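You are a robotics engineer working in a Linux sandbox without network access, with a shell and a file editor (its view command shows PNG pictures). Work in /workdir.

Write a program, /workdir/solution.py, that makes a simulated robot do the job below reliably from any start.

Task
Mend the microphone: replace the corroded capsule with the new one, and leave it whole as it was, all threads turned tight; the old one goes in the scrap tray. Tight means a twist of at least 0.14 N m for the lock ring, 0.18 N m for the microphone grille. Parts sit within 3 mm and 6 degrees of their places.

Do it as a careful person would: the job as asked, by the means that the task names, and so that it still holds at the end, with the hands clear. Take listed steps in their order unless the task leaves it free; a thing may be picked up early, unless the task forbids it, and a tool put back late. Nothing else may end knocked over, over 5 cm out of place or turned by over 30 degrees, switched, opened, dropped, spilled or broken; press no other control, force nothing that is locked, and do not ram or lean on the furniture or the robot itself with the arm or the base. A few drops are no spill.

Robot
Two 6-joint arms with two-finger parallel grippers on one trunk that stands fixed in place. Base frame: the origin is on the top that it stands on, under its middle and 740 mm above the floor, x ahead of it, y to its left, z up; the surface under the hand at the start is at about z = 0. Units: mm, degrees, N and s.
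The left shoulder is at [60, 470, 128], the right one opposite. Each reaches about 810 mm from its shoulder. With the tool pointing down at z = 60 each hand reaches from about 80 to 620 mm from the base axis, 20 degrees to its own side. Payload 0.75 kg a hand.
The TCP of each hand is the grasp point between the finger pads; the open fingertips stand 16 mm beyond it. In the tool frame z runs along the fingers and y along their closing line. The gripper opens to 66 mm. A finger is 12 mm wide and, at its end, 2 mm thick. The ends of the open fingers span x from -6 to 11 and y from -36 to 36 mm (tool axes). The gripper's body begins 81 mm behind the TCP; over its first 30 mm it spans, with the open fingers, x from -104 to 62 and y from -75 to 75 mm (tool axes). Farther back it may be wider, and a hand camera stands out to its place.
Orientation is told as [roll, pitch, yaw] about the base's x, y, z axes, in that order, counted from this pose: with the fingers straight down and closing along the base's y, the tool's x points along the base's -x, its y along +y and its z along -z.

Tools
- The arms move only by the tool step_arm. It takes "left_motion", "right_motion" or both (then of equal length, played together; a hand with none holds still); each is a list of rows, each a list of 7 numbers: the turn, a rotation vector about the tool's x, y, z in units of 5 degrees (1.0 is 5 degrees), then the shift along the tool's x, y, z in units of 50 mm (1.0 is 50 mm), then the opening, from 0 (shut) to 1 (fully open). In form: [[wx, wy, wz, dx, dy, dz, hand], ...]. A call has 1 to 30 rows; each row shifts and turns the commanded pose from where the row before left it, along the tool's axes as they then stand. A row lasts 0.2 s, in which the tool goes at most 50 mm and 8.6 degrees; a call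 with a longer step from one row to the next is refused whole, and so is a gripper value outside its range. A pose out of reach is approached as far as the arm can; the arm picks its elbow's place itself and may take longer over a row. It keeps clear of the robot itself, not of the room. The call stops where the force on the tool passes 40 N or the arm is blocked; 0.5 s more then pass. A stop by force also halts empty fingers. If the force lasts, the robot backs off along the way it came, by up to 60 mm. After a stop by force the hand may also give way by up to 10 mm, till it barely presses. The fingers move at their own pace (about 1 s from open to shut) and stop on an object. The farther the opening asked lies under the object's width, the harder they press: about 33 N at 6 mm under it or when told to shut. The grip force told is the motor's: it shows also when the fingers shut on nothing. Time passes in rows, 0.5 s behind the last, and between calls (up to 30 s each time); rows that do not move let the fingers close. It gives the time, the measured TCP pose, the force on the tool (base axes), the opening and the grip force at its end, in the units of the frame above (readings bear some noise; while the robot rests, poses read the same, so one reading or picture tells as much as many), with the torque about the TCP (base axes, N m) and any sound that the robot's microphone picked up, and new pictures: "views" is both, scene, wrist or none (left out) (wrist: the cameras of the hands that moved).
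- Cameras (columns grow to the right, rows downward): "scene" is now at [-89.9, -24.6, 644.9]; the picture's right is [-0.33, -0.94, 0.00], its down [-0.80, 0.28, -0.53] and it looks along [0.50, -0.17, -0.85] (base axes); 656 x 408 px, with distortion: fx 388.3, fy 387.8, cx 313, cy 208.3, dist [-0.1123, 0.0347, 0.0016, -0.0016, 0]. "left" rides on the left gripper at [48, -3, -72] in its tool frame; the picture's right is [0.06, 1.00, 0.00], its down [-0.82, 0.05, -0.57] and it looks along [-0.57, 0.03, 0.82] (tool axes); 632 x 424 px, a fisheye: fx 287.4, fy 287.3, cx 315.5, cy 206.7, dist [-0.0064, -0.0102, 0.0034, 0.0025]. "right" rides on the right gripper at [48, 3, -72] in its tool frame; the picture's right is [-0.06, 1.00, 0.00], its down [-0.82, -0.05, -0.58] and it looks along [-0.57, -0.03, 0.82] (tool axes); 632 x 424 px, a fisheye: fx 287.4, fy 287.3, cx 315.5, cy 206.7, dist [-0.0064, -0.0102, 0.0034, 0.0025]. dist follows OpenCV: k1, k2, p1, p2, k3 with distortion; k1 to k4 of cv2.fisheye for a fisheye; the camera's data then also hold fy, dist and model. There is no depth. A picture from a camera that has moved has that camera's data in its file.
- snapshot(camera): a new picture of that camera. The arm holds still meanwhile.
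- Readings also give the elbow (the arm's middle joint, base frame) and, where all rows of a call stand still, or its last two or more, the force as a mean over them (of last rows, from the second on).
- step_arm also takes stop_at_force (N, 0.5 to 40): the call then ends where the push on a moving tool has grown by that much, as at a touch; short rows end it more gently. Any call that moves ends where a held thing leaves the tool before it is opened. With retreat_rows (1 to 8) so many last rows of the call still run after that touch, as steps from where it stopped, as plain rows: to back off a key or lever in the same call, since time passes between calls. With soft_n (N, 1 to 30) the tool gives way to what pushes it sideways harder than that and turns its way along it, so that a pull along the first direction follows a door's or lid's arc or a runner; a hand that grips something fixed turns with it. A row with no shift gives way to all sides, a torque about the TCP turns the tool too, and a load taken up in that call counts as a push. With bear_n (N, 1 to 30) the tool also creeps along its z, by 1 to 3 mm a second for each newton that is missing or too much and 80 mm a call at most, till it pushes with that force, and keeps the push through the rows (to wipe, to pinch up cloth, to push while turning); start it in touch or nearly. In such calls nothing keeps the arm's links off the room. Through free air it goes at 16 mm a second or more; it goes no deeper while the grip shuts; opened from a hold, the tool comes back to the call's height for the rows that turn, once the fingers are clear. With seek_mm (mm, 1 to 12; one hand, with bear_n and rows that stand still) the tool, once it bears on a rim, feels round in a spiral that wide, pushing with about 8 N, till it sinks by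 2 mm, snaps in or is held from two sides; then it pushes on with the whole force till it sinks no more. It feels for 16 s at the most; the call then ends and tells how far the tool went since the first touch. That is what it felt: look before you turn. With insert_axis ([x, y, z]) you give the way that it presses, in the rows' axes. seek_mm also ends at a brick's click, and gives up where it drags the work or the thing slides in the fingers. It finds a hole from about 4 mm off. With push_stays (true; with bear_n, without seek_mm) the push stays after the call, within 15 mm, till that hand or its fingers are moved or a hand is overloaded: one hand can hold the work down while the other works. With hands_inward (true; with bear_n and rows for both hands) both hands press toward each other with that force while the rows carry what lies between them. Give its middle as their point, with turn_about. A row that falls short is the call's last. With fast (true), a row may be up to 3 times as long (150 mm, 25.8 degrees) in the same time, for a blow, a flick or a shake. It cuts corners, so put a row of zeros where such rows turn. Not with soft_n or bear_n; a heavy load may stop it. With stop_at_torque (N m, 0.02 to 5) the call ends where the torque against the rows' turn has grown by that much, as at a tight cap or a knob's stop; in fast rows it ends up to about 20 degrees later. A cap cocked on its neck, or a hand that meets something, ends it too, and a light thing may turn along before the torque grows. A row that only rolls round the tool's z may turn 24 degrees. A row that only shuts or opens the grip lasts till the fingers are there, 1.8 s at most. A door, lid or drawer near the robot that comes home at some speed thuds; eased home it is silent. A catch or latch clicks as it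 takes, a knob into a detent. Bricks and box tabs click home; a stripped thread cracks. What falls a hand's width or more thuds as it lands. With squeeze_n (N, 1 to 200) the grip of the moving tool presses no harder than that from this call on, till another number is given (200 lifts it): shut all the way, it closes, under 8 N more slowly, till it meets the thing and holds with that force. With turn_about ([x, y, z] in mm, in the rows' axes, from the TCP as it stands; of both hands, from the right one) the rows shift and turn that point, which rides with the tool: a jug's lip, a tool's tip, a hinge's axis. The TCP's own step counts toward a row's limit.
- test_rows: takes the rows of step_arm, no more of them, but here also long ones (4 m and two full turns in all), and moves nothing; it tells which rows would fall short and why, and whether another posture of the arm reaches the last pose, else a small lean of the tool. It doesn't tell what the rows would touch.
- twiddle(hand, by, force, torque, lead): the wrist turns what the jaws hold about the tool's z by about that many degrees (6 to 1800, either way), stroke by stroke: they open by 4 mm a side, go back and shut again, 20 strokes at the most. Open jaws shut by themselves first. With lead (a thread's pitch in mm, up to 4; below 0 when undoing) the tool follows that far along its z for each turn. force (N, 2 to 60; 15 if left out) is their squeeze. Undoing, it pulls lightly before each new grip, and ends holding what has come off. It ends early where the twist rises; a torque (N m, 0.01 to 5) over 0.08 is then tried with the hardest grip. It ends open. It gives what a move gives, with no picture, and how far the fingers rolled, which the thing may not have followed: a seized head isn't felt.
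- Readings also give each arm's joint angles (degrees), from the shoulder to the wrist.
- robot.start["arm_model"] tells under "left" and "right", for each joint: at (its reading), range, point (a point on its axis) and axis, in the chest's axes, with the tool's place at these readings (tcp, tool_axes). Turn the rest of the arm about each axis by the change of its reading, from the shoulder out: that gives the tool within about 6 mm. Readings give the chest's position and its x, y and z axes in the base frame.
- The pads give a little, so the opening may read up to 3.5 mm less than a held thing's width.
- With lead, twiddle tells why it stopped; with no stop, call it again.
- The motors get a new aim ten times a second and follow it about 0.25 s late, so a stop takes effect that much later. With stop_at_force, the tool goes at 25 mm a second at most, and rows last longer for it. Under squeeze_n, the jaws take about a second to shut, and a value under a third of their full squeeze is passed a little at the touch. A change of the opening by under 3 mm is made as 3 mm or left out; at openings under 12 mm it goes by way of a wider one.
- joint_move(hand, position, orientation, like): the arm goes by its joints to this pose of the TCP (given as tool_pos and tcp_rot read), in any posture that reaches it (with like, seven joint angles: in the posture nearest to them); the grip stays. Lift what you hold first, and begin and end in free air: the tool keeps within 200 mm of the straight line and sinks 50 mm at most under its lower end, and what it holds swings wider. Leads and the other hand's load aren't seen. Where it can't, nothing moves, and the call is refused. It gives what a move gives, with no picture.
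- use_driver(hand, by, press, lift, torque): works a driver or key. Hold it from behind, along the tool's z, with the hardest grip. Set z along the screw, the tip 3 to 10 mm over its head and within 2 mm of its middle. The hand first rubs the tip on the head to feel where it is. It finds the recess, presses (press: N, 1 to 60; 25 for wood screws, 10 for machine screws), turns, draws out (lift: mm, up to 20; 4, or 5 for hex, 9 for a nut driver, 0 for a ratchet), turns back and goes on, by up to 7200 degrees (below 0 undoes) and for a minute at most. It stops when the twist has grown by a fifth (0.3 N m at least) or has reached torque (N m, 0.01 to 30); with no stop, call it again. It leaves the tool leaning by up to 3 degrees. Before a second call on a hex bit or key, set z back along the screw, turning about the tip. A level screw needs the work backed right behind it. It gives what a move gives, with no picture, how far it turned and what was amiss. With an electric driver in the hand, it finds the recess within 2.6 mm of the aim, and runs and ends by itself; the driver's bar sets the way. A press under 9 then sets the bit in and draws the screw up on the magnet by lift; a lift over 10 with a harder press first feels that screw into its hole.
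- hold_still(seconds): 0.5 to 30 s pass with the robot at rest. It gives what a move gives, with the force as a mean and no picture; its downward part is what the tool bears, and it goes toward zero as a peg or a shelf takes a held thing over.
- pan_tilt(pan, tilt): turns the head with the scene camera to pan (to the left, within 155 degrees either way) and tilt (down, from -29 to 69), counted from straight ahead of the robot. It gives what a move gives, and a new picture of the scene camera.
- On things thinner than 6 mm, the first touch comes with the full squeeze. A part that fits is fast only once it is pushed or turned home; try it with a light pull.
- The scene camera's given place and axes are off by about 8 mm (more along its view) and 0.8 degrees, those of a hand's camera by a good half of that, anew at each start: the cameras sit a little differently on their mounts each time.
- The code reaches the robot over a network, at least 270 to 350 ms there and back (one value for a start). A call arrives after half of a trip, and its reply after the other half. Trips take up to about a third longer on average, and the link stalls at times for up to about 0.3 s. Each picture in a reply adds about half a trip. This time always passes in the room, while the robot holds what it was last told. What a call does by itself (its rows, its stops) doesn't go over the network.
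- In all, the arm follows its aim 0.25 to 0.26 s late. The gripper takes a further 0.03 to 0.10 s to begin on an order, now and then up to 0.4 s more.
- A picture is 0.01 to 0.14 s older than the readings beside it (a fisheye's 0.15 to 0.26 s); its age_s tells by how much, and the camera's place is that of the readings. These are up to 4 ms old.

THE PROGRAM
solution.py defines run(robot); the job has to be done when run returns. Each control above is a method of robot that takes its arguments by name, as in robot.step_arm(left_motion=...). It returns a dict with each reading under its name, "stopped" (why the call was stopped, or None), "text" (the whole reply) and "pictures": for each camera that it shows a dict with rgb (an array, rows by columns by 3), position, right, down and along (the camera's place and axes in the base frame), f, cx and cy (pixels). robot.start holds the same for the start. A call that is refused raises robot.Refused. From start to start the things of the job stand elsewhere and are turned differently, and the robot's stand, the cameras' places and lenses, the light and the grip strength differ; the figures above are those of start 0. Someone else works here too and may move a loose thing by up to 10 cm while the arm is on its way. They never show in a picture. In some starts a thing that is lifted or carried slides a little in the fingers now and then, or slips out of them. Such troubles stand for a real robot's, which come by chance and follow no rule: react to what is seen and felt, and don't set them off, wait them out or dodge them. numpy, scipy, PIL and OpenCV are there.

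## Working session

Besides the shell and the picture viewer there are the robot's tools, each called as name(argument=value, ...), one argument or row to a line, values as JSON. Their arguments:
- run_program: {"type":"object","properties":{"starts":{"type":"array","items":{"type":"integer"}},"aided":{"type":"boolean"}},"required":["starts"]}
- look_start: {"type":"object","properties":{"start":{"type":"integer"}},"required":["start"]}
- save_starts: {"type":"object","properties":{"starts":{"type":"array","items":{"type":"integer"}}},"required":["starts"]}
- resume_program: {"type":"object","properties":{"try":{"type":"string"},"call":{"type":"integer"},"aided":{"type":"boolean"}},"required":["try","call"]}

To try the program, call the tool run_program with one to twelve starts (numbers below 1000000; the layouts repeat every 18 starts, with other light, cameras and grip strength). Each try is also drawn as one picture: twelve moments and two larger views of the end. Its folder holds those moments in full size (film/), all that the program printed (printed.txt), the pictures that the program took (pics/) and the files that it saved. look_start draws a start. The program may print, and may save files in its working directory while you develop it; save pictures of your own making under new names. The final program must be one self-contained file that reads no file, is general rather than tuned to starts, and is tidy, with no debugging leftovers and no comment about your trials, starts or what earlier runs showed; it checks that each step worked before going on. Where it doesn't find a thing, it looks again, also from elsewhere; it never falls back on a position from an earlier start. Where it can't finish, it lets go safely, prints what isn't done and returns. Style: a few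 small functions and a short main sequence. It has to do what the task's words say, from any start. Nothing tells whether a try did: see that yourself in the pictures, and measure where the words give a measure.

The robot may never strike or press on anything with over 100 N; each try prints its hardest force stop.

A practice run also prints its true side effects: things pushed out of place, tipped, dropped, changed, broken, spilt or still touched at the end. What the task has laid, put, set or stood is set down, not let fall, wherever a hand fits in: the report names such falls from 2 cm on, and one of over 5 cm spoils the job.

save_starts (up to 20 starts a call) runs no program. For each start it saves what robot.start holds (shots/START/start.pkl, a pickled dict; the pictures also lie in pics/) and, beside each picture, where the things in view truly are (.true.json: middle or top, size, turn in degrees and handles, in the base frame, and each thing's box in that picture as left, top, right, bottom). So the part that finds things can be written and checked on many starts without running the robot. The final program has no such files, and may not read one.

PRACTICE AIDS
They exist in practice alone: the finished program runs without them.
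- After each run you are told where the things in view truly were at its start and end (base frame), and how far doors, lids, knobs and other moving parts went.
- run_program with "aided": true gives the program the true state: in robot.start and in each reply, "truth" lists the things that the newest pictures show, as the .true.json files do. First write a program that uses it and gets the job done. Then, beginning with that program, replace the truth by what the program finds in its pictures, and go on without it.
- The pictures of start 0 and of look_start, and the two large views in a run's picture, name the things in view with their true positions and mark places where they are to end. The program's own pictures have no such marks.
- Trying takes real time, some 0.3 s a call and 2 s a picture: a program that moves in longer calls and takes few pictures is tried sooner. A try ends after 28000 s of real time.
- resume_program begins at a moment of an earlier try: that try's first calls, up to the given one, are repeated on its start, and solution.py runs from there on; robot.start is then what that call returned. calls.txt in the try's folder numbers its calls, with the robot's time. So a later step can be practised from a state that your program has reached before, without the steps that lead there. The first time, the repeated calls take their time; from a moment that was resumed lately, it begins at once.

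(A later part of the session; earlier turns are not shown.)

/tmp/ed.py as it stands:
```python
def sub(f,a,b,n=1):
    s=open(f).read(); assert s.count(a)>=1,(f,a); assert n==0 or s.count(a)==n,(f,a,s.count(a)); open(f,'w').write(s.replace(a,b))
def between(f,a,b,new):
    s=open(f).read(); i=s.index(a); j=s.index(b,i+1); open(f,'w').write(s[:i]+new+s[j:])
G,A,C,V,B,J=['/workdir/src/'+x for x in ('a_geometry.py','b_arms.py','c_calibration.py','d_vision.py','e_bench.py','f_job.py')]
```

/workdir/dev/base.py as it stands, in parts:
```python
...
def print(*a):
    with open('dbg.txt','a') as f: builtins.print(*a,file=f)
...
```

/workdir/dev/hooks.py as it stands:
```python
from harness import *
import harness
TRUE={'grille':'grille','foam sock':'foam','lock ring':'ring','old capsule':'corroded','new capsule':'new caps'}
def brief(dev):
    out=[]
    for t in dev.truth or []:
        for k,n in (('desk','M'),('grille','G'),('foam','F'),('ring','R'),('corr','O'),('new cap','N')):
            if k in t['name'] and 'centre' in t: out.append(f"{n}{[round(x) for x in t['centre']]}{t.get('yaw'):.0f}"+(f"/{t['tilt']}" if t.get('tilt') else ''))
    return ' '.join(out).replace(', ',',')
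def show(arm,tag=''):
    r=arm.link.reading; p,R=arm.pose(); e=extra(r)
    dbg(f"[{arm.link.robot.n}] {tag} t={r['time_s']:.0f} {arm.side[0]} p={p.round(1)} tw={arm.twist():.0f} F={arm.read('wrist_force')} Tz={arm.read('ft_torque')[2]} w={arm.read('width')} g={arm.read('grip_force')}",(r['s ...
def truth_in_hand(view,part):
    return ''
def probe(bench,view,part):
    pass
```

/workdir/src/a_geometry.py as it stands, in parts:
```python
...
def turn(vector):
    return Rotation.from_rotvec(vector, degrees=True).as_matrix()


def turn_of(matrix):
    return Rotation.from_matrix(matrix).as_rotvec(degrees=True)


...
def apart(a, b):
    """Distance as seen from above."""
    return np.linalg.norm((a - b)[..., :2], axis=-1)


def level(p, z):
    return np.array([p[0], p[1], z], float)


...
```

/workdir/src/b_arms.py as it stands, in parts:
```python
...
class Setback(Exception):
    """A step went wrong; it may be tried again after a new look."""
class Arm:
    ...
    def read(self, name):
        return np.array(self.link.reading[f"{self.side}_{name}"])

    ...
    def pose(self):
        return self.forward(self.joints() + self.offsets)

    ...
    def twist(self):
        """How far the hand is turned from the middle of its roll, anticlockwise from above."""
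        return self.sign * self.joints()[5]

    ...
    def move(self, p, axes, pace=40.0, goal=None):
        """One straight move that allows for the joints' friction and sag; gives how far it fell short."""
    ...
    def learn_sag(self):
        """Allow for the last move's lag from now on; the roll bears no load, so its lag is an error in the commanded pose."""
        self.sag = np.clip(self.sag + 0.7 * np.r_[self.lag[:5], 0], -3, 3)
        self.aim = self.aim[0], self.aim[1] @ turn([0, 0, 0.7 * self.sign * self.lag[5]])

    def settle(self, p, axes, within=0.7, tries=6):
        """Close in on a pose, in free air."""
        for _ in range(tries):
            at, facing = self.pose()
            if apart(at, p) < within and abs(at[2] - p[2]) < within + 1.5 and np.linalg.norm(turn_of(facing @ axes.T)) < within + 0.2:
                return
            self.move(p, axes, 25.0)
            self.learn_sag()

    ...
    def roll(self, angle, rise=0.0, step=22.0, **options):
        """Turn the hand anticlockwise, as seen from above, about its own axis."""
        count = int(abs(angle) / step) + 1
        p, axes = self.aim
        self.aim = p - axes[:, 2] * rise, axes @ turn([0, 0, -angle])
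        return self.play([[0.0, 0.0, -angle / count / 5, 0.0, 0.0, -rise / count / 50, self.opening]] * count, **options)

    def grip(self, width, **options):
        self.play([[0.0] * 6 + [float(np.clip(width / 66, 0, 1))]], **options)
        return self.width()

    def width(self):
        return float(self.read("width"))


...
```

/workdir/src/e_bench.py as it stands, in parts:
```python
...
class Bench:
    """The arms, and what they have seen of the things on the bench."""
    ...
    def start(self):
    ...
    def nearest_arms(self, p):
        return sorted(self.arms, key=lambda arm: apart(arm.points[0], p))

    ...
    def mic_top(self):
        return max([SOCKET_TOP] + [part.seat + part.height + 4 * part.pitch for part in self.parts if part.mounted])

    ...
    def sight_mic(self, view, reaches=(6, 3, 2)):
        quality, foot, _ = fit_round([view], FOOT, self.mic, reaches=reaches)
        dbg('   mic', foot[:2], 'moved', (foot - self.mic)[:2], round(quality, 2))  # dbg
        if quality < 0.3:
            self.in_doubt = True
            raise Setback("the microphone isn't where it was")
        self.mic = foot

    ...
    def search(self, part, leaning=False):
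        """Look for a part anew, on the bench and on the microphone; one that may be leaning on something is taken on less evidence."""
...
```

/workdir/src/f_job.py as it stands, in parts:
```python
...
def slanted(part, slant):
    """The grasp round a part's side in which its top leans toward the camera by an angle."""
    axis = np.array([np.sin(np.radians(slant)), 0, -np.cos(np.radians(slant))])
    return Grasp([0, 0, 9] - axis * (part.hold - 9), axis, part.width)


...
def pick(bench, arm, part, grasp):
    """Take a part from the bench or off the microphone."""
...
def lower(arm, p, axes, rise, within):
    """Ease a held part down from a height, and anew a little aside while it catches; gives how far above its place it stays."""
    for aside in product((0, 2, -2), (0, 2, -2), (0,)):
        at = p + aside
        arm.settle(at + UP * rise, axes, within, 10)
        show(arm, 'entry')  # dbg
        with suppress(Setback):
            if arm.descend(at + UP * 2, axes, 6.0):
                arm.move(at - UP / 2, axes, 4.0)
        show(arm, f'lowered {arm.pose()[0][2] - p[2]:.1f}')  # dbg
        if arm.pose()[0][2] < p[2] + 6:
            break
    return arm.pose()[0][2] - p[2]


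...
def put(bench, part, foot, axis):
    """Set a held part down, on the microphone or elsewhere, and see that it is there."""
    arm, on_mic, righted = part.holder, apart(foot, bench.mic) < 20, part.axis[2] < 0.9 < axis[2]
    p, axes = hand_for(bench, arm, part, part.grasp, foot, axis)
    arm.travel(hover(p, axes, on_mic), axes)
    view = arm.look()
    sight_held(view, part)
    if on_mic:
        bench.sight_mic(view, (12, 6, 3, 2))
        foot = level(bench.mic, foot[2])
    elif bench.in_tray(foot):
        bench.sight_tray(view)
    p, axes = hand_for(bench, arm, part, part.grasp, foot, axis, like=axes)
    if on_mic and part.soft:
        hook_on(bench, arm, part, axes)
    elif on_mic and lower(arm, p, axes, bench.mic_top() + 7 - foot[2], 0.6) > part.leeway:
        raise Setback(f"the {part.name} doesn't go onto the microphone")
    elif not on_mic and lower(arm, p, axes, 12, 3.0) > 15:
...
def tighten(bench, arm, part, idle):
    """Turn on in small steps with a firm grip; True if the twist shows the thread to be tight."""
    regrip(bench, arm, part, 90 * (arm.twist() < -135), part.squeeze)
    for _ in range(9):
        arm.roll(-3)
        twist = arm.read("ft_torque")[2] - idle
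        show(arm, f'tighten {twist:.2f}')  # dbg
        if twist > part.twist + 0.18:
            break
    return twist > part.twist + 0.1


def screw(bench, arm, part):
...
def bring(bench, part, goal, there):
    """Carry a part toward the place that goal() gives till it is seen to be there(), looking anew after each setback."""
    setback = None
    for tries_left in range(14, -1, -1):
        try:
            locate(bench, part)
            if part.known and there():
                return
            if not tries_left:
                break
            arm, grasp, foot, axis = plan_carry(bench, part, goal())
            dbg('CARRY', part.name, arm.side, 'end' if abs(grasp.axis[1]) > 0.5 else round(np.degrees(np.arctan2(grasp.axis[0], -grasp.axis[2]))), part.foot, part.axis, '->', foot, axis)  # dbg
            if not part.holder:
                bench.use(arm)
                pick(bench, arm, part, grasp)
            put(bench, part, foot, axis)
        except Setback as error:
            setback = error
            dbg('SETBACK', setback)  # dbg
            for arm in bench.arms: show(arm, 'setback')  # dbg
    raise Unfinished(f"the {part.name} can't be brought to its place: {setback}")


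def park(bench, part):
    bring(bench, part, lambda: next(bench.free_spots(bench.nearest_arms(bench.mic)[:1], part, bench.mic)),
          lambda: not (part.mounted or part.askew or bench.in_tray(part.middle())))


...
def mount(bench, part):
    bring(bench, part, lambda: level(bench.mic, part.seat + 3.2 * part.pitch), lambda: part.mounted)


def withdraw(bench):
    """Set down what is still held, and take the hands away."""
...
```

```bash
cd /workdir; grep -n "CARRY foam" runs/056_start3009/dbg.txt; awk '/CARRY foam/{n++} n==2' runs/056_start3009/dbg.txt | head -28 | cut -c1-200; grep -B6 -A3 "hand met" runs/056_start3006/dbg.txt | cut -c1-200
```

```text
33:CARRY foam sock left 0 [151.01  37.21 126.  ] [0. 0. 1.] -> [232.  208.    8.5] [0. 0. 1.]
155:CARRY foam sock left 0 [232.87 207.19   8.5 ] [0. 0. 1.] -> [152.74  36.5  126.  ] [0. 0. 1.]
179:CARRY foam sock right -30 [218.67 -38.49  -0.63] [0. 0. 1.] -> [152.  36. 126.] [0. 0. 1.]
CARRY foam sock left 0 [232.87 207.19   8.5 ] [0. 0. 1.] -> [152.74  36.5  126.  ] [0. 0. 1.]
      [327] 371_left M[151,38,60]-67 N[151,39,127]-128 F[232,208,24]-45 G[288,92,34]14 O[181,-136,22]-77
   part foam sock score 1.72 flipped 1.01 [233.  207.2   8.5] [0. 0. 1.] moved [0.13 0.01]
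[334] closed on foam sock t=598 l p=[233.9 205.8  35.3] tw=-4 F=[-0.7  0.4  0. ] Tz=0.0 w=33.8 g=0.5  
      [337] 382_left M[151,38,60]-67 N[151,39,127]-128 F[156,38,209]-57/1 R[151,38,119]-60 G[288,92,34]14 O[181,-136,22]-77
   in hand foam sock 0.35 shift [-7.29  1.72  9.63] pitch 12.1 ('true-tcp', array([-0.21,  2.58, -7.71]), 1)
   mic [152.59  36.58] moved [-0.14  0.07] 0.81
[345] hooked t=615 l p=[153.6  32.3 168. ] tw=-2 F=[-0.3  8.2  0.2] Tz=-0.02 w=27.8 g=3.0  
[355] stroked t=634 l p=[152.3  36.9 153.3] tw=90 F=[0.6 1.  4. ] Tz=0.0 w=21.8 g=3.2  
      [359] 405_left M[151,38,60]-67 N[151,38,127]-128 F[217,-38,15]-31 R[151,38,119]-60 G[288,92,34]14 O[181,-136,22]-77
   mic [152.17  37.23] moved [-0.42  0.65] 0.92
   mounted foam sock 0 likeness -0.29 edges 0.0 [0. 0. 0.]
   mounted foam sock 8 likeness -0.29 edges 0.0 [0. 0. 8.]
   mounted foam sock 16 likeness -0.29 edges 0.0 [ 0.  0. 16.]
SETBACK the foam sock isn't on the microphone
[359] setback t=639 l p=[151.6  38.3 215.5] tw=90 F=[ 0.6 -0.4 -3.2] Tz=-0.01 w=65.5 g=0.0  
[359] setback t=639 r p=[ 228.2 -330.9  262.8] tw=32 F=[ 0.5 -0.3 -0.1] Tz=-0.05 w=40.6 g=0.0  
fixtures [152.  36.   0.] 0.918329 [ 180. -136.    0.] 0.82966757
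   blob [220. -40.   0.] 0.8006752
      [370] 417_right M[151,38,60]-67 N[151,38,127]-128 F[217,-38,15]-31 R[151,38,119]-60 G[288,92,34]14 O[181,-136,22]-77
      [374] 421_right M[151,38,60]-67 N[151,38,127]-128 F[217,-38,15]-31 R[151,38,119]-60 G[288,92,34]14 O[181,-136,22]-77
      [378] 425_right M[151,38,60]-67 N[151,38,127]-128 F[217,-38,15]-31 R[151,38,119]-60 G[288,92,34]14 O[181,-136,22]-77
   rest foam sock 1.74 1.18 1.19 1.17 1.22 1.19
   inspect foam sock [220. -40.   0.] -> 1.74 [218.67 -38.49  -0.63] [0. 0. 1.]
calibration 0.1548461074538463 7523 [(array([-1.1, -0.2,  0.3,  2.5,  1.5,  2.5]), array([ 55.7,  -2.2, -74.4])), (array([ 0.4, -0.2,  0.2,  0. , -0. , -0.1]), array([ 53.4,   3.9, -75.1]))]
fixtures [272.  -4.   0.] 0.8906325 [ 224. -192.    0.] 0.8553345
CARRY grille right 0 [272.  -4. 100.] [0. 0. 1.] -> [148. -84.   0.] [0. 0. 1.]
      [21] 027_right M[275,-6,60]-74 N[91,113,18]-179 G[275,-6,134]-74
   mic [271.52  -4.7 ] moved [-0.48 -0.7 ] 0.7
   mounted grille 0 likeness 0.52 edges 0.44 [-0.14  0.08  0.34]
SETBACK the hand met something on its way to the grille
[27] setback t=64 l p=[222.  330.7 259.4] tw=-31 F=[ 1.  -0.4  0.7] Tz=0.01 w=66.0 g=0.0  
[27] setback t=64 r p=[272.2  -3.3 142.1] tw=5 F=[0.1 0.7 1.8] Tz=0.01 w=66.0 g=0.1  
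CARRY grille right 0 [271.52  -4.7  100.  ] [0. 0. 1.] -> [148. -84.   0.] [0. 0. 1.]
```

```bash
cd /workdir; cat > dev/hookstat.py <<'E'
import glob,re,numpy as np,sys
rows=[]
for f in sorted(glob.glob('/workdir/runs/03[7-9]_*/dbg.txt')+glob.glob('/workdir/runs/0[4-9][0-9]_*/dbg.txt')):
    if re.search('/05[123]_',f): continue
    L=open(f).read().split('\n')
    for i,l in enumerate(L):
        if ' hooked ' in l:
            m=re.search(r'p=\[(.*?)\] tw=(\S+) F=\[(.*?)\].* w=(\S+)',l); p=np.array(m[1].split(),float); F=np.array(m[3].split(),float)
            mic=[x for x in L[:i] if x.startswith('   mic')][-1]; mic=np.array(re.search(r'\[(.*?)\]',mic)[1].split(),float)
            c=[x for x in L[:i] if x.startswith('CARRY')][-1].split()
            h=[x for x in L[:i] if 'in hand' in x][-1].split()[4]
            w0=re.search(r' w=(\S+)',[x for x in L[:i] if 'closed on foam' in x][-1])[1]
            j=next((k for k in range(i,len(L)) if L[k].startswith(('CARRY','SETBACK','END'))),len(L)-1)
            n=sum('stroked' in x for x in L[i:j]); ok=not L[j].startswith('SETBACK')
            rows.append((ok,n,f.split('/')[3],c[3][0],c[4],(p[:2]-mic).round(1),p[2],F,w0,m[4],h,'' if ok else L[j][8:50]))
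print(len(rows),sum(r[0] for r in rows))
for r in sorted(rows,key=lambda r:(r[0],-r[1],-r[6]))[:int(sys.argv[1])]: print(*r)
z=np.array([r[6] for r in rows if r[0] and r[4]=='0']); print(np.percentile(z,[0,10,50,90,100]))
E
python dev/hookstat.py 26
```

```text
43 38
False 1 056_start3009 l 0 [ 1.  -4.3] 168.0 [-0.3  8.2  0.2] 33.8 27.8 0.35 the foam sock isn't on the microphone
False 1 050_start2016 r 0 [1.1 2.5] 165.6 [-3.3 -7.7  0.3] 33.8 28.8 0.49 the foam sock isn't on the microphone
False 1 050_start2017 l 0 [0.4 0.2] 163.1 [-1.5  6.1 -0.6] 34.2 28.8 0.37 the foam sock isn't on the microphone
False 0 050_start2017 r -15 [-0.9 -0.6] 163.4 [-2.5 -7.8 -0.8] 33.9 30.8 0.49 a place is out of reach
False 0 054_start2007 l -15 [-0.1  1.9] 160.8 [-0.8 10.  -2.3] 30.4 30.4 0.48 a place is out of reach
True 1 050_start2011 r 0 [ 2.9 10.2] 169.0 [-2.1 -8.7 -2.6] 33.3 33.3 0.93 
True 1 050_start2012 r 0 [0.4 4. ] 167.5 [-3.1 -6.   0.2] 32.8 31.9 0.44 
True 1 056_start3006 r 0 [ 1.2 -0.5] 167.1 [-1.6 -3.7  1. ] 30.6 29.8 0.46 
True 1 037_start1014 r 0 [0.9 2. ] 166.4 [-3.9 -8.6 -2.2] 33.2 33.0 0.47 
True 1 037_start1019 l 0 [ 0.5 -3.1] 166.2 [-2.4  8.5 -1.4] 32.6 28.8 0.42 
True 1 040_start2000 l 0 [-0.1 -2.4] 166.2 [-1.9  8.3 -0.6] 30.3 28.1 0.48 
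True 1 054_start2007 r 0 [1.2 1.5] 165.8 [-1.2 -4.3 -1.5] 35.8 35.8 0.88 
True 1 056_start3000 l 0 [ 0.3 -0.8] 165.3 [-2.2  7.7 -3. ] 34.2 34.2 0.72 
True 1 050_start2017 l 0 [ 0.8 -1.2] 165.0 [-2.9  6.7 -2.8] 33.6 33.6 0.78 
True 1 054_start2003 r 0 [-0.2  1. ] 164.9 [-1.6 -7.5 -1.6] 32.6 31.4 0.79 
True 1 050_start2016 l -30 [-2.6  4. ] 164.8 [-2.5  5.8  0.1] 33.8 28.5 0.46 
True 1 038_start38 l 0 [-0.3 -1.4] 164.7 [-2.9  7.7 -0.4] 33.3 29.0 0.32 
True 1 038_start46 l 0 [ 0.7 -1.3] 164.6 [-5.4  7.4 -3.4] 32.5 33.2 0.82 
True 1 054_start2005 l 0 [-0.  -2.6] 164.4 [-1.4  6.2 -1.1] 34.9 33.4 0.83 
True 1 037_start1017 r 0 [-0.2  0.9] 164.1 [-0.7 -4.4 -1.9] 31.7 31.7 0.55 
True 1 050_start2014 l 0 [ 1.7 -0.9] 164.1 [-2.8  8.2 -2. ] 33.3 31.3 0.5 
True 1 037_start25 l 0 [ 0.9 -1.4] 163.9 [-2.4  6.9 -1.5] 32.8 30.0 0.39 
True 1 050_start2010 l 0 [-0.6 -2.2] 163.6 [-2.7  7.3 -0.5] 30.4 30.8 0.32 
True 1 056_start3004 l 0 [ 1.4 -0.4] 163.6 [-2.6  7.1 -3.5] 33.2 33.2 0.48 
True 1 038_start52 l 0 [ 0.5 -1.6] 163.3 [-2.1  6.8 -2.1] 34.6 30.6 0.72 
True 1 038_start37 l 0 [ 0.5 -1.3] 163.2 [-0.4  1.8  1.4] 34.2 33.0 0.81 
[161.3  161.79 163.75 166.34 169.  ]
```

```bash
cd /workdir; cat dev/hookx.py; cat runs/05[123]_*/printed.txt | cut -c1-300; grep -h "closed on foam\|hooked" runs/053_start2016/dbg.txt | cut -c1-150 | head -30; grep -l "foam" dev/*.py
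```

```text
import sys; sys.path.insert(0,'/workdir/dev')
import live
from live import *
S={'bias':np.zeros(2),'path':None}
PATHS={'A':((5, 9, 18), (5, -1, 18), (-2, -2.5, 10), (-1, -7, 0)),'B':((8, 9, 18), (8, -1, 18), (-4, -2.5, 10), (-1, -7, 0))}
def hook_on(bench, arm, part, axes):
    side=np.cross(UP, axes[:, 1])
    for aside, above, lean in S['path']:
        leant = turn(axes[:, 1] * -lean) @ axes
        p = level(bench.mic, bench.mic_top() + above) + side * (aside+S['bias'][0]) + axes[:,1]*S['bias'][1] - leant @ part.grasp.foot
        if above > 0:
            arm.settle(p, leant, 0.6, 10)
        else:
            with suppress(Setback):
                arm.move(p, leant, 3.0)
                arm.learn_sag()
    show(arm, 'hooked'); S['w']=arm.width()
    arm.grip(part.width + 6); S['bias']=np.zeros(2); S['path']=PATHS['A']
live.hook_on=hook_on
def squash(arm):
    for n in (2,3,4,5,6):
        if arm.width()<29.6: break
        arm.play([[0.]*6+[0.]]*4,squeeze_n=n)
    arm.play([[0.]*6+[0.]]*2,squeeze_n=1); dbg('squashed',n,arm.width())
def experiment(robot,cases):
    bench=Bench(robot); grille,foam,ring,old,new=bench.parts
    bench.start(); park(bench,grille); res=[]
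    for name,bx,by in cases:
        try:
            S['path'],S['bias']=PATHS[name],np.array([bx,by])
            park(bench,foam); arm=bench.nearest_arms(bench.mic)[0]; bench.use(arm); foam.squeeze=3; pick(bench,arm,foam,slanted(foam,0)); foam.squeeze=1
            n=len([1 for l in open('dbg.txt') if 'stroked' in l])
            put(bench,foam,level(bench.mic,foam.seat),UP); r=str(len([1 for l in open('dbg.txt') if 'stroked' in l])-n)
        except Setback as e: r='X'; dbg('SETBACK',e)
        res.append(f"{name}{bx:+d}{by:+d}:{r}(w{S.get('w',0):.0f})"); dbg('RES',res[-1])
        S['bias']=np.zeros(2); S['path']=PATHS['A']
        try: mount(bench,foam)
        except Unfinished: break
    print(' '.join(res)); withdraw(bench)
def install(cases):
    live._run=lambda robot:experiment(robot,cases)
    return live.run
B+0+0:1(w36) B-4+0:1(w34) B+4+0:1(w34) B+0+2:0(w34) B-6+0:1(w34) B+6+0:1(w34) A-4+0:1(w34) A+4+0:1(w34) A+0+2:1(w34) A-6+0:1(w33) A+6+0:1(w33)
B+0+0:1(w35) B-4+0:1(w34) B+4+0:1(w34) B+0+2:1(w33) B-6+0:1(w32) B+6+0:1(w34) A-4+0:1(w34) A+4+0:1(w32) A+0+2:1(w32) A-6+0:1(w34) A+6+0:1(w34)
A-4+0:1(w34) B-4+0:1(w35) A+4+0:1(w35) B+4+0:1(w36) A+0+2:1(w30) B+0+2:1(w34) A-6+0:1(w34) B-6+0:1(w33) B+6+0:0(w34)
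A-4+0:1(w35) B-4+0:1(w33) A+4+0:1(w34) B+4+0:1(w34) A+0+2:1(w34) B+0+2:1(w34) A-6+0:X(w33) B-6+0:X(w33) B+6+0:X(w33)
A+0+0:1(w30) A-4+0:1(w30) B-4+0:X(w29) A+4+0:X(w29)
A+0+0:0(w30) A-4+0:1(w31) B-4+0:1(w30) A+4+0:X(w30) B+4+0:X(w28) A+0+2:1(w36) B+0+2:1(w31) B+0+0:1(w30)
[106] closed on foam sock t=204 r p=[270.7  -4.7 148.1] tw=5 F=[0.2 1.3 1.4] Tz=0.04 w=35.3 g=2.7  
[125] closed on foam sock t=233 r p=[  92.9 -169.8   24. ] tw=-3 F=[ 0.1 -0.3  2.6] Tz=0.02 w=32.5 g=1.9  
[134] hooked t=249 r p=[272.   -3.8 163.9] tw=4 F=[-4.4 -7.  -2.5] Tz=0.04 w=30.4 g=1.2  
[155] closed on foam sock t=288 r p=[269.4  -4.5 150.1] tw=4 F=[2.4 4.6 0.1] Tz=-0.01 w=33.2 g=10.8  
[173] closed on foam sock t=315 r p=[  93.  -169.4   23. ] tw=-3 F=[-1.   0.4  1.6] Tz=0.01 w=31.3 g=6.1  
[182] hooked t=330 r p=[272.9  -1.1 164. ] tw=4 F=[-4.7 -9.  -0.9] Tz=0.03 w=30.7 g=3.3  
[202] closed on foam sock t=367 r p=[270.9  -6.3 152. ] tw=5 F=[-1.  -2.2 -0.7] Tz=0.01 w=32.5 g=0.8  
[222] closed on foam sock t=398 r p=[  92.  -168.1   25.5] tw=-4 F=[0.  2.1 0.4] Tz=0.06 w=29.4 g=0.5  
[225] closed on foam sock t=403 r p=[  91.9 -167.7   26.1] tw=-4 F=[-0.3  1.9  0.2] Tz=0.03 w=30.4 g=2.0  
[238] hooked t=423 r p=[274.    1.8 167.3] tw=4 F=[-3.6 -8.  -1.3] Tz=0.01 w=30.4 g=1.9  
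[258] closed on foam sock t=462 r p=[270.9  -6.1 151.2] tw=4 F=[-0.4 -1.  -0.5] Tz=-0.02 w=33.5 g=2.9  
[276] closed on foam sock t=489 r p=[  92.9 -170.5   22.9] tw=-3 F=[-0.3 -0.4  3.4] Tz=0.06 w=28.5 g=10.6  
[279] closed on foam sock t=494 r p=[  92.9 -170.8   22.7] tw=-3 F=[-0.4 -0.5  0.8] Tz=0.0 w=28.2 g=0.2  
[282] closed on foam sock t=499 r p=[  92.8 -171.    22.6] tw=-3 F=[0.7 0.1 1.6] Tz=0.05 w=28.8 g=2.5  
[285] closed on foam sock t=504 r p=[  92.8 -171.2   22.5] tw=-3 F=[ 0.5 -2.  -0.1] Tz=0.02 w=30.7 g=7.6  
[296] hooked t=522 r p=[270.1  -8.9 163.1] tw=5 F=[-3.7 -6.6 -1.7] Tz=0.02 w=29.8 g=1.7  
[341] closed on foam sock t=617 r p=[ 264.  -109.3   22.8] tw=33 F=[1.2 0.3 1.6] Tz=0.0 w=34.4 g=1.0  
[351] hooked t=633 r p=[270.5  -7.7 163.7] tw=7 F=[-3.  -3.8  0.2] Tz=-0.01 w=32.2 g=2.6  
[373] closed on foam sock t=676 r p=[271.1  -6.8 150.2] tw=4 F=[0.4 0.8 0.1] Tz=0.01 w=33.8 g=1.5  
[391] closed on foam sock t=703 r p=[ 100.5 -172.8   22.8] tw=-3 F=[-1.3 -2.1  1.1] Tz=0.01 w=31.6 g=1.1  
[399] hooked t=718 r p=[269.8  -8.3 165.7] tw=4 F=[-2.6 -8.3  0.9] Tz=0.04 w=28.5 g=2.3  
[440] closed on foam sock t=810 r p=[ 228.5 -104.1   22.8] tw=70 F=[0.1 0.7 1.6] Tz=0.0 w=34.4 g=5.9  
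[450] hooked t=827 r p=[270.9  -8.3 162.1] tw=8 F=[-2.6 -5.6 -1.7] Tz=-0.02 w=33.8 g=0.2  
[472] closed on foam sock t=868 r p=[270.7  -6.  150.9] tw=5 F=[2.9 6.  0.8] Tz=-0.01 w=35.6 g=3.5  
[494] closed on foam sock t=900 r p=[ 100.5 -172.5   25.3] tw=-2 F=[ 0.  -1.4 -0.1] Tz=0.05 w=33.5 g=1.1  
[504] hooked t=917 r p=[270.3  -4.1 164.8] tw=4 F=[-3.4 -8.2 -1.8] Tz=0.0 w=35.6 g=3.4  
[524] closed on foam sock t=956 r p=[271.1  -4.8 151.4] tw=5 F=[-2.6 -4.7  0.1] Tz=0.0 w=35.6 g=2.8  
[542] closed on foam sock t=985 r p=[ 100.3 -172.6   23.2] tw=-2 F=[-1.2 -0.3  1.3] Tz=0.03 w=31.6 g=8.2  
[553] hooked t=1003 r p=[270.7  -3.6 164.3] tw=4 F=[-3.  -6.9  1. ] Tz=0.01 w=31.0 g=2.3  
[573] closed on foam sock t=1042 r p=[271.3  -6.  150.8] tw=5 F=[3.  4.9 0.7] Tz=0.0 w=33.8 g=2.7  
dev/base.py
dev/dataset.py
dev/dropx.py
dev/fake.py
dev/foamx.py
dev/harness.py
dev/hooks.py
dev/hookstat.py
dev/hookx.py
dev/inhand.py
dev/m1.py
dev/m2.py
dev/rad.py
dev/sheet2.py
dev/sumup.py
dev/t11.py
dev/x15.py
```

```bash
cd /workdir; python - <<'E'
import glob,re
n=0;tot=0
for f in sorted(glob.glob('runs/03[3-9]_*/dbg.txt')+glob.glob('runs/0[4-9][0-9]_*/dbg.txt')):
    L=open(f).read().split('\n'); tot+=1
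    pr=open(f.replace('dbg.txt','printed.txt')).read().strip()[:40].replace('\n',' ')
    for i,l in enumerate(L):
        if l.startswith('SETBACK') and ('left the tool' in l):
            c=[x for x in L[:i] if x.startswith('CARRY')][-1]; part=c.split()[1]; side='l' if ' left ' in c else 'r'
            s=[x for x in L[i:i+3] if f' {side} p=' in x]
            p=re.search(r'p=\[(.*?)\]',s[0])[1].split() if s else ''
            key={'grille':'G','foam':'F','lock':'R','old':'O','new':'N'}[part]
            land=next((m[0] for x in L[i:i+14] for m in [re.search(key+r'\[.*?\]\S*',x)] if m),None)
            print(f.split('/')[1],part,[round(float(x)) for x in p],land,'|',pr[:30]); n+=1
print(n,tot)
E
```

```text
033_start0 grille [209, -40, 199] G[160,65,26]-136/90 | Not done: no hand can get at t
033_start2 new [224, 169, 205] N[221,223,27]132/180 | Not done: the new capsule can'
035_start30 foam [302, 66, 204] F[305,64,193]-72/1 | Done: the new capsule is in, b
035_start30 lock [300, 65, 160] R[284,60,7]-75 | Done: the new capsule is in, b
037_start1001 foam [212, 8, 209] F[361,74,15]-55/180 | Done: the new capsule is in, b
037_start1017 grille [155, -84, 190] G[152,-82,137]143 | Done: the new capsule is in, b
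037_start1019 foam [210, 8, 163] F[210,8,151]-86 | Done: the new capsule is in, b
045_start2005 new [156, 228, 137] N[128,241,13]51/96 | Not done: the foam sock can't 
054_start2001 lock [228, 211, 129] R[230,214,16]-38 | Done: the new capsule is in, b
056_start3000 new [125, 160, 110] N[133,160,18]173 | Done: the new capsule is in, b
056_start3009 grille [290, 94, 132] G[279,102,34]15 | Done: the new capsule is in, b
11 88
```

```bash
cd /workdir; cat > dev/hookx.py <<'E'
import sys; sys.path.insert(0,'/workdir/dev')
import live
from live import *
S={'bias':np.zeros(2),'mode':'m','cmd':0}
PATH=((5, 9, 18), (5, -1, 18), (-2, -2.5, 10), (-1, -7, 0))
def hook_on(bench, arm, part, axes):
    side=np.cross(UP, axes[:, 1]); err=[]
    for aside, above, lean in PATH:
        leant = turn(axes[:, 1] * -lean) @ axes
        p = level(bench.mic, bench.mic_top() + above) + side * (aside+S['bias'][0]) + axes[:,1]*S['bias'][1] - leant @ part.grasp.foot
        if above > 0:
            arm.settle(p, leant, 0.6, 10)
        else:
            with suppress(Setback):
                arm.move(p, leant, 3.0)
                arm.learn_sag()
                if S['mode']=='s': arm.settle(p, leant, 0.8, 3)
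        q,R=arm.pose(); d=q+R@part.grasp.foot-p-leant@part.grasp.foot; err.append(f'({d@side:.1f} {d@axes[:,1]:.1f} {d[2]:.1f})')
    show(arm, 'hooked '+' '.join(err)); S['w']=arm.width()
    arm.grip(part.width + 6, squeeze_n=1); S['bias']=np.zeros(2)
live.hook_on=hook_on
_close=live.close_on
def close_on(arm,part,squeeze):
    if part.soft and S['cmd']:
        arm.grip(S['cmd'],squeeze_n=S['sq']); show(arm,'closed by width'); return 0
    return _close(arm,part,squeeze)
live.close_on=close_on
def experiment(robot,cases):
    bench=Bench(robot); grille,foam,ring,old,new=bench.parts
    bench.start(); park(bench,grille); res=[]
    for mode,cmd,sq,bx in cases:
        try:
            park(bench,foam); S.update(mode=mode,cmd=cmd,sq=sq,bias=np.array([bx,0]))
            arm=bench.nearest_arms(bench.mic)[0]; bench.use(arm); pick(bench,arm,foam,slanted(foam,0))
            n=len([1 for l in open('dbg.txt') if 'stroked' in l])
            put(bench,foam,level(bench.mic,foam.seat),UP); r=str(len([1 for l in open('dbg.txt') if 'stroked' in l])-n)
        except Setback as e: r='X'; dbg('SETBACK',e)
        res.append(f"{mode}{cmd}/{sq}{bx:+d}:{r}(w{S.get('w',0):.0f})"); dbg('RES',res[-1])
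        S.update(bias=np.zeros(2),cmd=0)
        try: mount(bench,foam)
        except Unfinished: break
    print(' '.join(res)); withdraw(bench)
def install(cases):
    live._run=lambda robot:experiment(robot,cases)
    return live.run
E
cat > solution.py <<'E'
import sys; sys.path.insert(0,'/workdir/dev')
import hookx
run=hookx.install([('m',32,20,0),('s',32,20,0),('s',33,20,0),('s',31,1,0),('s',32,1,4),('s',32,20,4),('s',32,20,-4),('s',34,20,0),('s',0,1,0),('m',0,1,0)])
E
```

```text
(no output)
```

run_program(
  starts=[3009,2016],
  aided=true,
)

```text
start 3009: the program ran to its end; ended at 1198 s after 731 calls; force stops 0; side effects: none; picture: runs/057_start3009/film.png
truly, at the start (base frame, mm): desk microphone middle [151.0, 39.0, 60.0], turned -67.0 degrees; new capsule middle [90.0, 269.0, 13.0], turned 51.0 degrees; microphone grille middle [151.0, 39.0, 134.0], turned -67.0 degrees; scrap tray top [178.0, -137.0, 4.0], turned -123.0 degrees; blue plug middle [399.0, 346.0, 15.0], turned 49.0 degrees; microphone board middle [235.0, 270.0, 11.0], turned -90.0 degrees; blue plug middle [437.0, 346.0, 15.0], turned 42.0 degrees; red plug middle [471.0, 346.0, 15.0], turned 42.0 degrees; microphone leaflet middle [493.0, 40.0, 133.0], turned -81.0 degrees; red plug middle [509.0, 346.0, 15.0], turned 76.0 degrees; blue patch lead middle [418.0, 443.0, 11.0]; orange plug middle [543.0, 346.0, 15.0], turned 54.0 degrees; short lead board middle [490.0, 410.0, 5.0], turned -90.0 degrees; red patch lead middle [490.0, 442.0, 11.0]; teal t-shirt middle [472.0, -302.0, 44.0], its own corners (two of the hem, then the upper outer ends) [[378.0, -310.0, 4.0], [482.0, -283.0, 2.0], [391.0, -431.0, 12.0], [403.0, -243.0, 1.0]], the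 middle of its top edge [582.0, -334.0, 4.0], 12% lying open; orange plug middle [581.0, 346.0, 15.0], turned 153.0 degrees
truly, at the end (base frame, mm): desk microphone middle [151.0, 38.0, 60.0], turned -67.0 degrees; new capsule middle [90.0, 269.0, 13.0], turned 51.0 degrees; foam sock middle [151.0, 38.0, 141.0], turned 35.0 degrees; lock ring middle [151.0, 38.0, 119.0], turned -67.0 degrees; microphone grille middle [288.0, 93.0, 34.0], turned 11.0 degrees; scrap tray top [178.0, -137.0, 4.0], turned -123.0 degrees; microphone board middle [235.0, 270.0, 11.0], turned -90.0 degrees; blue plug middle [399.0, 346.0, 15.0], turned 49.0 degrees; scrap tray middle [178.0, -137.0, 15.0], turned -123.0 degrees; blue plug middle [437.0, 346.0, 15.0], turned 42.0 degrees; teal t-shirt middle [472.0, -302.0, 44.0], its own corners (two of the hem, then the upper outer ends) [[378.0, -310.0, 4.0], [482.0, -283.0, 2.0], [391.0, -431.0, 12.0], [403.0, -243.0, 1.0]], the middle of its top edge [582.0, -334.0, 4.0], 12% lying open; blue patch lead middle [418.0, 443.0, 11.0]; red plug middle [471.0, 346.0, 15.0], turned 42.0 degrees; red plug middle [509.0, 346.0, 15.0], turned 76.0 degrees; short lead board middle [490.0, 410.0, 5.0], turned -90.0 degrees; red patch lead middle [490.0, 442.0, 11.0]
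m32/20+0:0(w32) s32/20+0:1(w31) s33/20+0:1(w32) s31/1+0:1(w31) s32/1+4:1(w32) s32/20+4:0(w31) s32/20-4:X(w31) s34/20+0:1(w33) s0/1+0:1(w31) m0/1+0:1(w31)

start 2016: the program ran to its end; ended at 1330 s after 749 calls; force stops 0; side effects: none; picture: runs/057_start2016/film.png
truly, at the start (base frame, mm): desk microphone middle [275.0, -6.0, 60.0], turned -74.0 degrees; new capsule middle [91.0, 113.0, 18.0], turned -179.0 degrees; microphone grille middle [275.0, -6.0, 134.0], turned -74.0 degrees; scrap tray top [227.0, -196.0, 4.0], turned -104.0 degrees; scrap tray middle [227.0, -196.0, 15.0], turned -104.0 degrees; microphone leaflet middle [497.0, -13.0, 133.0], turned -95.0 degrees; microphone board middle [235.0, 220.0, 11.0], turned -90.0 degrees; teal t-shirt middle [472.0, -352.0, 44.0], its own corners (two of the hem, then the upper outer ends) [[378.0, -360.0, 4.0], [482.0, -334.0, 2.0], [391.0, -481.0, 12.0], [403.0, -293.0, 1.0]], the middle of its top edge [582.0, -384.0, 4.0], 12% lying open; blue plug middle [399.0, 296.0, 15.0], turned 49.0 degrees; blue plug middle [437.0, 296.0, 15.0], turned 42.0 degrees; red plug middle [471.0, 296.0, 15.0], turned 42.0 degrees; red plug middle [509.0, 296.0, 15.0], turned 76.0 degrees; blue patch lead middle [418.0, 393.0, 11.0]; orange plug middle [543.0, 296.0, 15.0], turned 54.0 degrees
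truly, at the end (base frame, mm): desk microphone middle [275.0, -6.0, 60.0], turned -74.0 degrees; new capsule middle [91.0, 113.0, 18.0], turned -179.0 degrees; foam sock middle [274.0, -6.0, 141.0], turned 86.0 degrees; lock ring middle [275.0, -6.0, 119.0], turned -74.0 degrees; microphone grille middle [151.0, -85.0, 34.0], turned 14.0 degrees; scrap tray top [229.0, -197.0, 4.0], turned -103.0 degrees; microphone board middle [235.0, 220.0, 11.0], turned -90.0 degrees; scrap tray middle [229.0, -197.0, 15.0], turned -103.0 degrees; blue plug middle [399.0, 296.0, 15.0], turned 49.0 degrees; blue patch lead middle [418.0, 393.0, 11.0]; blue plug middle [437.0, 296.0, 15.0], turned 42.0 degrees; teal t-shirt middle [472.0, -352.0, 44.0], its own corners (two of the hem, then the upper outer ends) [[378.0, -360.0, 4.0], [482.0, -334.0, 2.0], [391.0, -481.0, 12.0], [403.0, -293.0, 1.0]], the middle of its top edge [582.0, -384.0, 4.0], 12% lying open; red plug middle [471.0, 296.0, 15.0], turned 42.0 degrees; red patch lead middle [490.0, 392.0, 11.0]; short lead board middle [490.0, 360.0, 5.0], turned -90.0 degrees; red plug middle [509.0, 296.0, 15.0], turned 76.0 degrees
m32/20+0:1(w32) s32/20+0:1(w31) s33/20+0:1(w34) s31/1+0:X(w34) s32/1+4:X(w32) s32/20+4:0(w31) s32/20-4:X(w32) s34/20+0:1(w34) s0/1+0:1(w32) m0/1+0:1(w32)
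```

```bash
cd /workdir; for r in runs/057_*; do grep -h "closed by\|hooked\|RES\|SETBACK" $r/dbg.txt | sed -E 's/t=[0-9]+ . p=.*Tz=\S+//' | cut -c1-150; done
```

```text
[113] closed by width  w=32.5 g=1.9  
[128] hooked (0.3 0.4 -1.0) (0.5 -1.1 0.5) (-0.0 -1.1 1.1) (-0.6 -0.2 0.2)  w=32.2 g=1.3  
RES m32/20+0:1(w32)
[171] closed by width  w=31.6 g=1.4 stopped in row 1 (right hand): the held thing left the tool; 
[181] hooked (0.4 -0.3 -1.9) (0.1 -0.1 1.3) (-0.0 -0.6 0.1) (-0.3 -0.7 -0.1)  w=31.3 g=1.2  
RES s32/20+0:1(w31)
[220] closed by width  w=33.5 g=0.3  
[229] hooked (0.6 0.2 -1.8) (-0.3 0.1 -2.0) (-0.0 -0.4 0.2) (0.1 -0.7 1.3)  w=33.5 g=0.8  
RES s33/20+0:1(w34)
[268] closed by width  w=31.0 g=1.3 stopped in row 1 (right hand): the held thing left the tool; 
SETBACK a move was stopped: stopped in row 2 (right hand): the held thing left the tool; the commanded pose is now the measured one
RES s31/1+0:X(w34)
[298] hooked (0.2 0.5 0.3) (0.3 -0.7 1.7) (-0.5 -0.4 0.5) (-0.5 0.2 -0.2)  w=31.6 g=0.9  
[338] closed by width  w=32.5 g=1.8  
SETBACK a move was stopped: stopped in row 1 (right hand): the held thing left the tool; the commanded pose is now the measured one
RES s32/1+4:X(w32)
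[372] hooked (-0.6 0.2 0.7) (0.1 -0.1 -0.6) (0.0 -0.3 0.1) (-0.1 -0.4 0.1)  w=31.3 g=0.6  
[412] closed by width  w=31.0 g=1.2 stopped in row 1 (right hand): the held thing left the tool; 
[422] hooked (-0.2 -0.1 0.4) (-0.1 -0.5 2.2) (0.0 -0.1 1.0) (-0.4 0.1 -0.0)  w=31.0 g=1.0  
RES s32/20+4:0(w31)
[462] closed by width  w=30.4 g=4.8  
[476] hooked (0.2 0.3 -1.0) (-0.2 0.6 2.0) (0.5 0.0 1.9) (0.2 0.5 -2.2)  w=32.2 g=0.0  
SETBACK the foam sock isn't on the microphone
RES s32/20-4:X(w32)
[583] hooked (0.1 0.9 -0.4) (-0.3 -0.4 0.6) (-0.4 -0.1 -0.8) (-0.8 -0.2 0.4)  w=33.5 g=2.8  
[621] closed by width  w=34.1 g=0.1  
[632] hooked (0.2 -0.4 -1.2) (0.3 0.4 1.2) (0.1 0.7 1.0) (0.0 -0.3 -0.3)  w=34.1 g=0.7  
RES s34/20+0:1(w34)
[681] hooked (0.3 0.4 -1.5) (0.6 -0.4 2.0) (0.5 0.1 0.3) (-0.8 0.2 0.7)  w=31.9 g=0.6  
RES s0/1+0:1(w32)
[732] hooked (-0.2 -0.5 1.4) (-0.2 -0.9 2.2) (0.3 -0.3 2.8) (-0.4 0.5 0.8)  w=31.6 g=0.6  
RES m0/1+0:1(w32)
SETBACK a move was stopped: stopped in row 4 (left hand): the held thing left the tool; the commanded pose is now the measured one
[118] closed by width  w=31.9 g=1.0  
[134] hooked (0.5 1.1 0.5) (0.5 -1.0 0.3) (0.6 -0.5 -0.8) (-0.5 0.3 0.2)  w=31.8 g=0.9  
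RES m32/20+0:0(w32)
[176] closed by width  w=31.2 g=3.2  
[183] hooked (0.1 -0.1 -1.2) (-0.6 -0.4 0.5) (-0.5 -0.4 -0.1) (-0.4 -0.0 1.5)  w=30.6 g=1.6  
RES s32/20+0:1(w31)
[221] closed by width  w=34.8 g=0.0  
[234] hooked (-0.3 0.4 -0.2) (0.8 -0.1 -0.7) (0.8 -0.2 -2.2) (-0.6 -0.4 1.4)  w=32.4 g=2.3  
RES s33/20+0:1(w32)
[273] closed by width  w=31.6 g=1.0  
[295] hooked (0.4 -0.8 -0.0) (0.8 1.1 -0.6) (0.2 -0.7 0.1) (0.5 -0.3 -1.4)  w=31.3 g=1.1  
RES s31/1+0:1(w31)
[335] closed by width  w=31.6 g=0.7 stopped in row 1 (left hand): the held thing left the tool;  
[349] hooked (0.5 0.3 -0.3) (0.5 -0.3 0.1) (-0.1 -0.3 0.1) (-0.6 0.4 0.6)  w=31.6 g=1.2  
RES s32/1+4:1(w32)
[387] closed by width  w=31.3 g=2.2  
[395] hooked (-0.0 -0.2 -1.5) (-0.5 0.6 0.5) (0.5 0.5 -0.2) (-0.6 -0.2 -0.7)  w=30.9 g=1.2  
RES s32/20+4:0(w31)
[435] closed by width  w=30.8 g=1.5  
[452] hooked (-0.2 -0.2 -0.4) (-0.2 -1.0 -0.8) (-0.2 0.7 -0.1) (0.6 -0.4 -0.9)  w=30.6 g=0.8  
SETBACK the foam sock isn't on the microphone
RES s32/20-4:X(w31)
[561] hooked (0.1 -0.5 1.0) (-0.0 0.0 1.4) (0.7 -0.4 1.3) (-0.0 -0.3 0.7)  w=28.6 g=2.1  
[604] closed by width  w=32.9 g=1.0  
[615] hooked (-0.5 0.3 0.7) (-0.7 0.2 1.3) (-0.2 -0.1 0.1) (0.2 -0.0 1.1)  w=32.9 g=1.5  
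RES s34/20+0:1(w33)
[670] hooked (0.0 0.2 0.4) (-0.3 0.3 -0.4) (-0.4 -0.3 0.4) (0.1 -0.3 -0.5)  w=30.6 g=1.1  
RES s0/1+0:1(w31)
[715] hooked (0.3 0.3 -1.3) (-0.6 1.5 1.2) (1.0 0.1 -0.4) (-0.6 -0.1 0.7)  w=31.2 g=8.0  
RES m0/1+0:1(w31)
```

```bash
cd /workdir; python - <<'E'
exec(open('/tmp/ed.py').read())
sub(A,"def settle(self, p, axes, within=0.7, tries=6):","def settle(self, p, axes, within=0.7, tries=6, pace=25.0):")
sub(A,"""            if apart(at, p) < within and abs(at[2] - p[2]) < within + 1.5 and np.linalg.norm(turn_of(facing @ axes.T)) < within + 0.2:
                return
            self.move(p, axes, 25.0)
""","""            if max(apart(at, p), abs(at[2] - p[2]) - 1.5, np.linalg.norm(turn_of(facing @ axes.T)) - 0.2) < within:
                return
            self.move(p, axes, pace)
""")
sub(J,"""                arm.move(p, leant, 3.0)
                arm.learn_sag()
""","""                arm.settle(p, leant, 0.8, 4, pace=3.0)
""")
sub(J,"        if arm.pose()[0][2] < p[2] + 6:\n","        if arm.pose()[0][2] < p[2] + 6 or arm.link.reading[\"stopped\"]:\n")
sub(J,"""    if on_mic:
        bench.sight_mic(view, (12, 6, 3, 2))
""","""    if on_mic and part.grasp.foot[2] > part.height + 8.5:
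        raise Setback(f"the {part.name} has slid to the fingertips")
    if on_mic:
        bench.sight_mic(view, (12, 6, 3, 2))
""")
sub(J,"""            break
    return twist > part.twist + 0.1
""","""            break
    print(f"The {part.name} takes a twist of {twist:.2f} N m.")
    return twist > part.twist + 0.1
""")
sub(J,"""            setback = error
            dbg('SETBACK', setback)  # dbg
""","""            print("Setback:", setback)
            dbg('SETBACK', setback)  # dbg
""")
sub(J,"        except Setback as error:","        except Setback as setback:")
sub(J,"    setback = None\n","")
sub(J,"can't be brought to its place: {setback}","can't be brought to its place")
E
cat > dev/undox.py <<'E'
import sys; sys.path.insert(0,'/workdir/dev')
import live
from live import *
_wind=live.wind
def wind(arm,part,angle,**o):
    if angle==-50:
        T=[]; before=arm.twist()
        for k in range(14): arm.roll(1.5); T.append(float(arm.read('ft_torque')[2]))
        print('undo',part.name,T)
    return _wind(arm,part,angle,**o)
live.wind=wind
def experiment(robot):
    bench=Bench(robot); grille,foam,ring,old,new=bench.parts
    bench.start()
    for p in (grille,foam,ring): park(bench,p)
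    for p in (ring,foam,grille): mount(bench,p)
    for p in (grille,foam,ring): park(bench,p)
live._run=experiment
run=live.run
E
printf "import sys; sys.path.insert(0,'/workdir/dev')\nfrom undox import run\n" > solution.py
```

```text
(no output)
```

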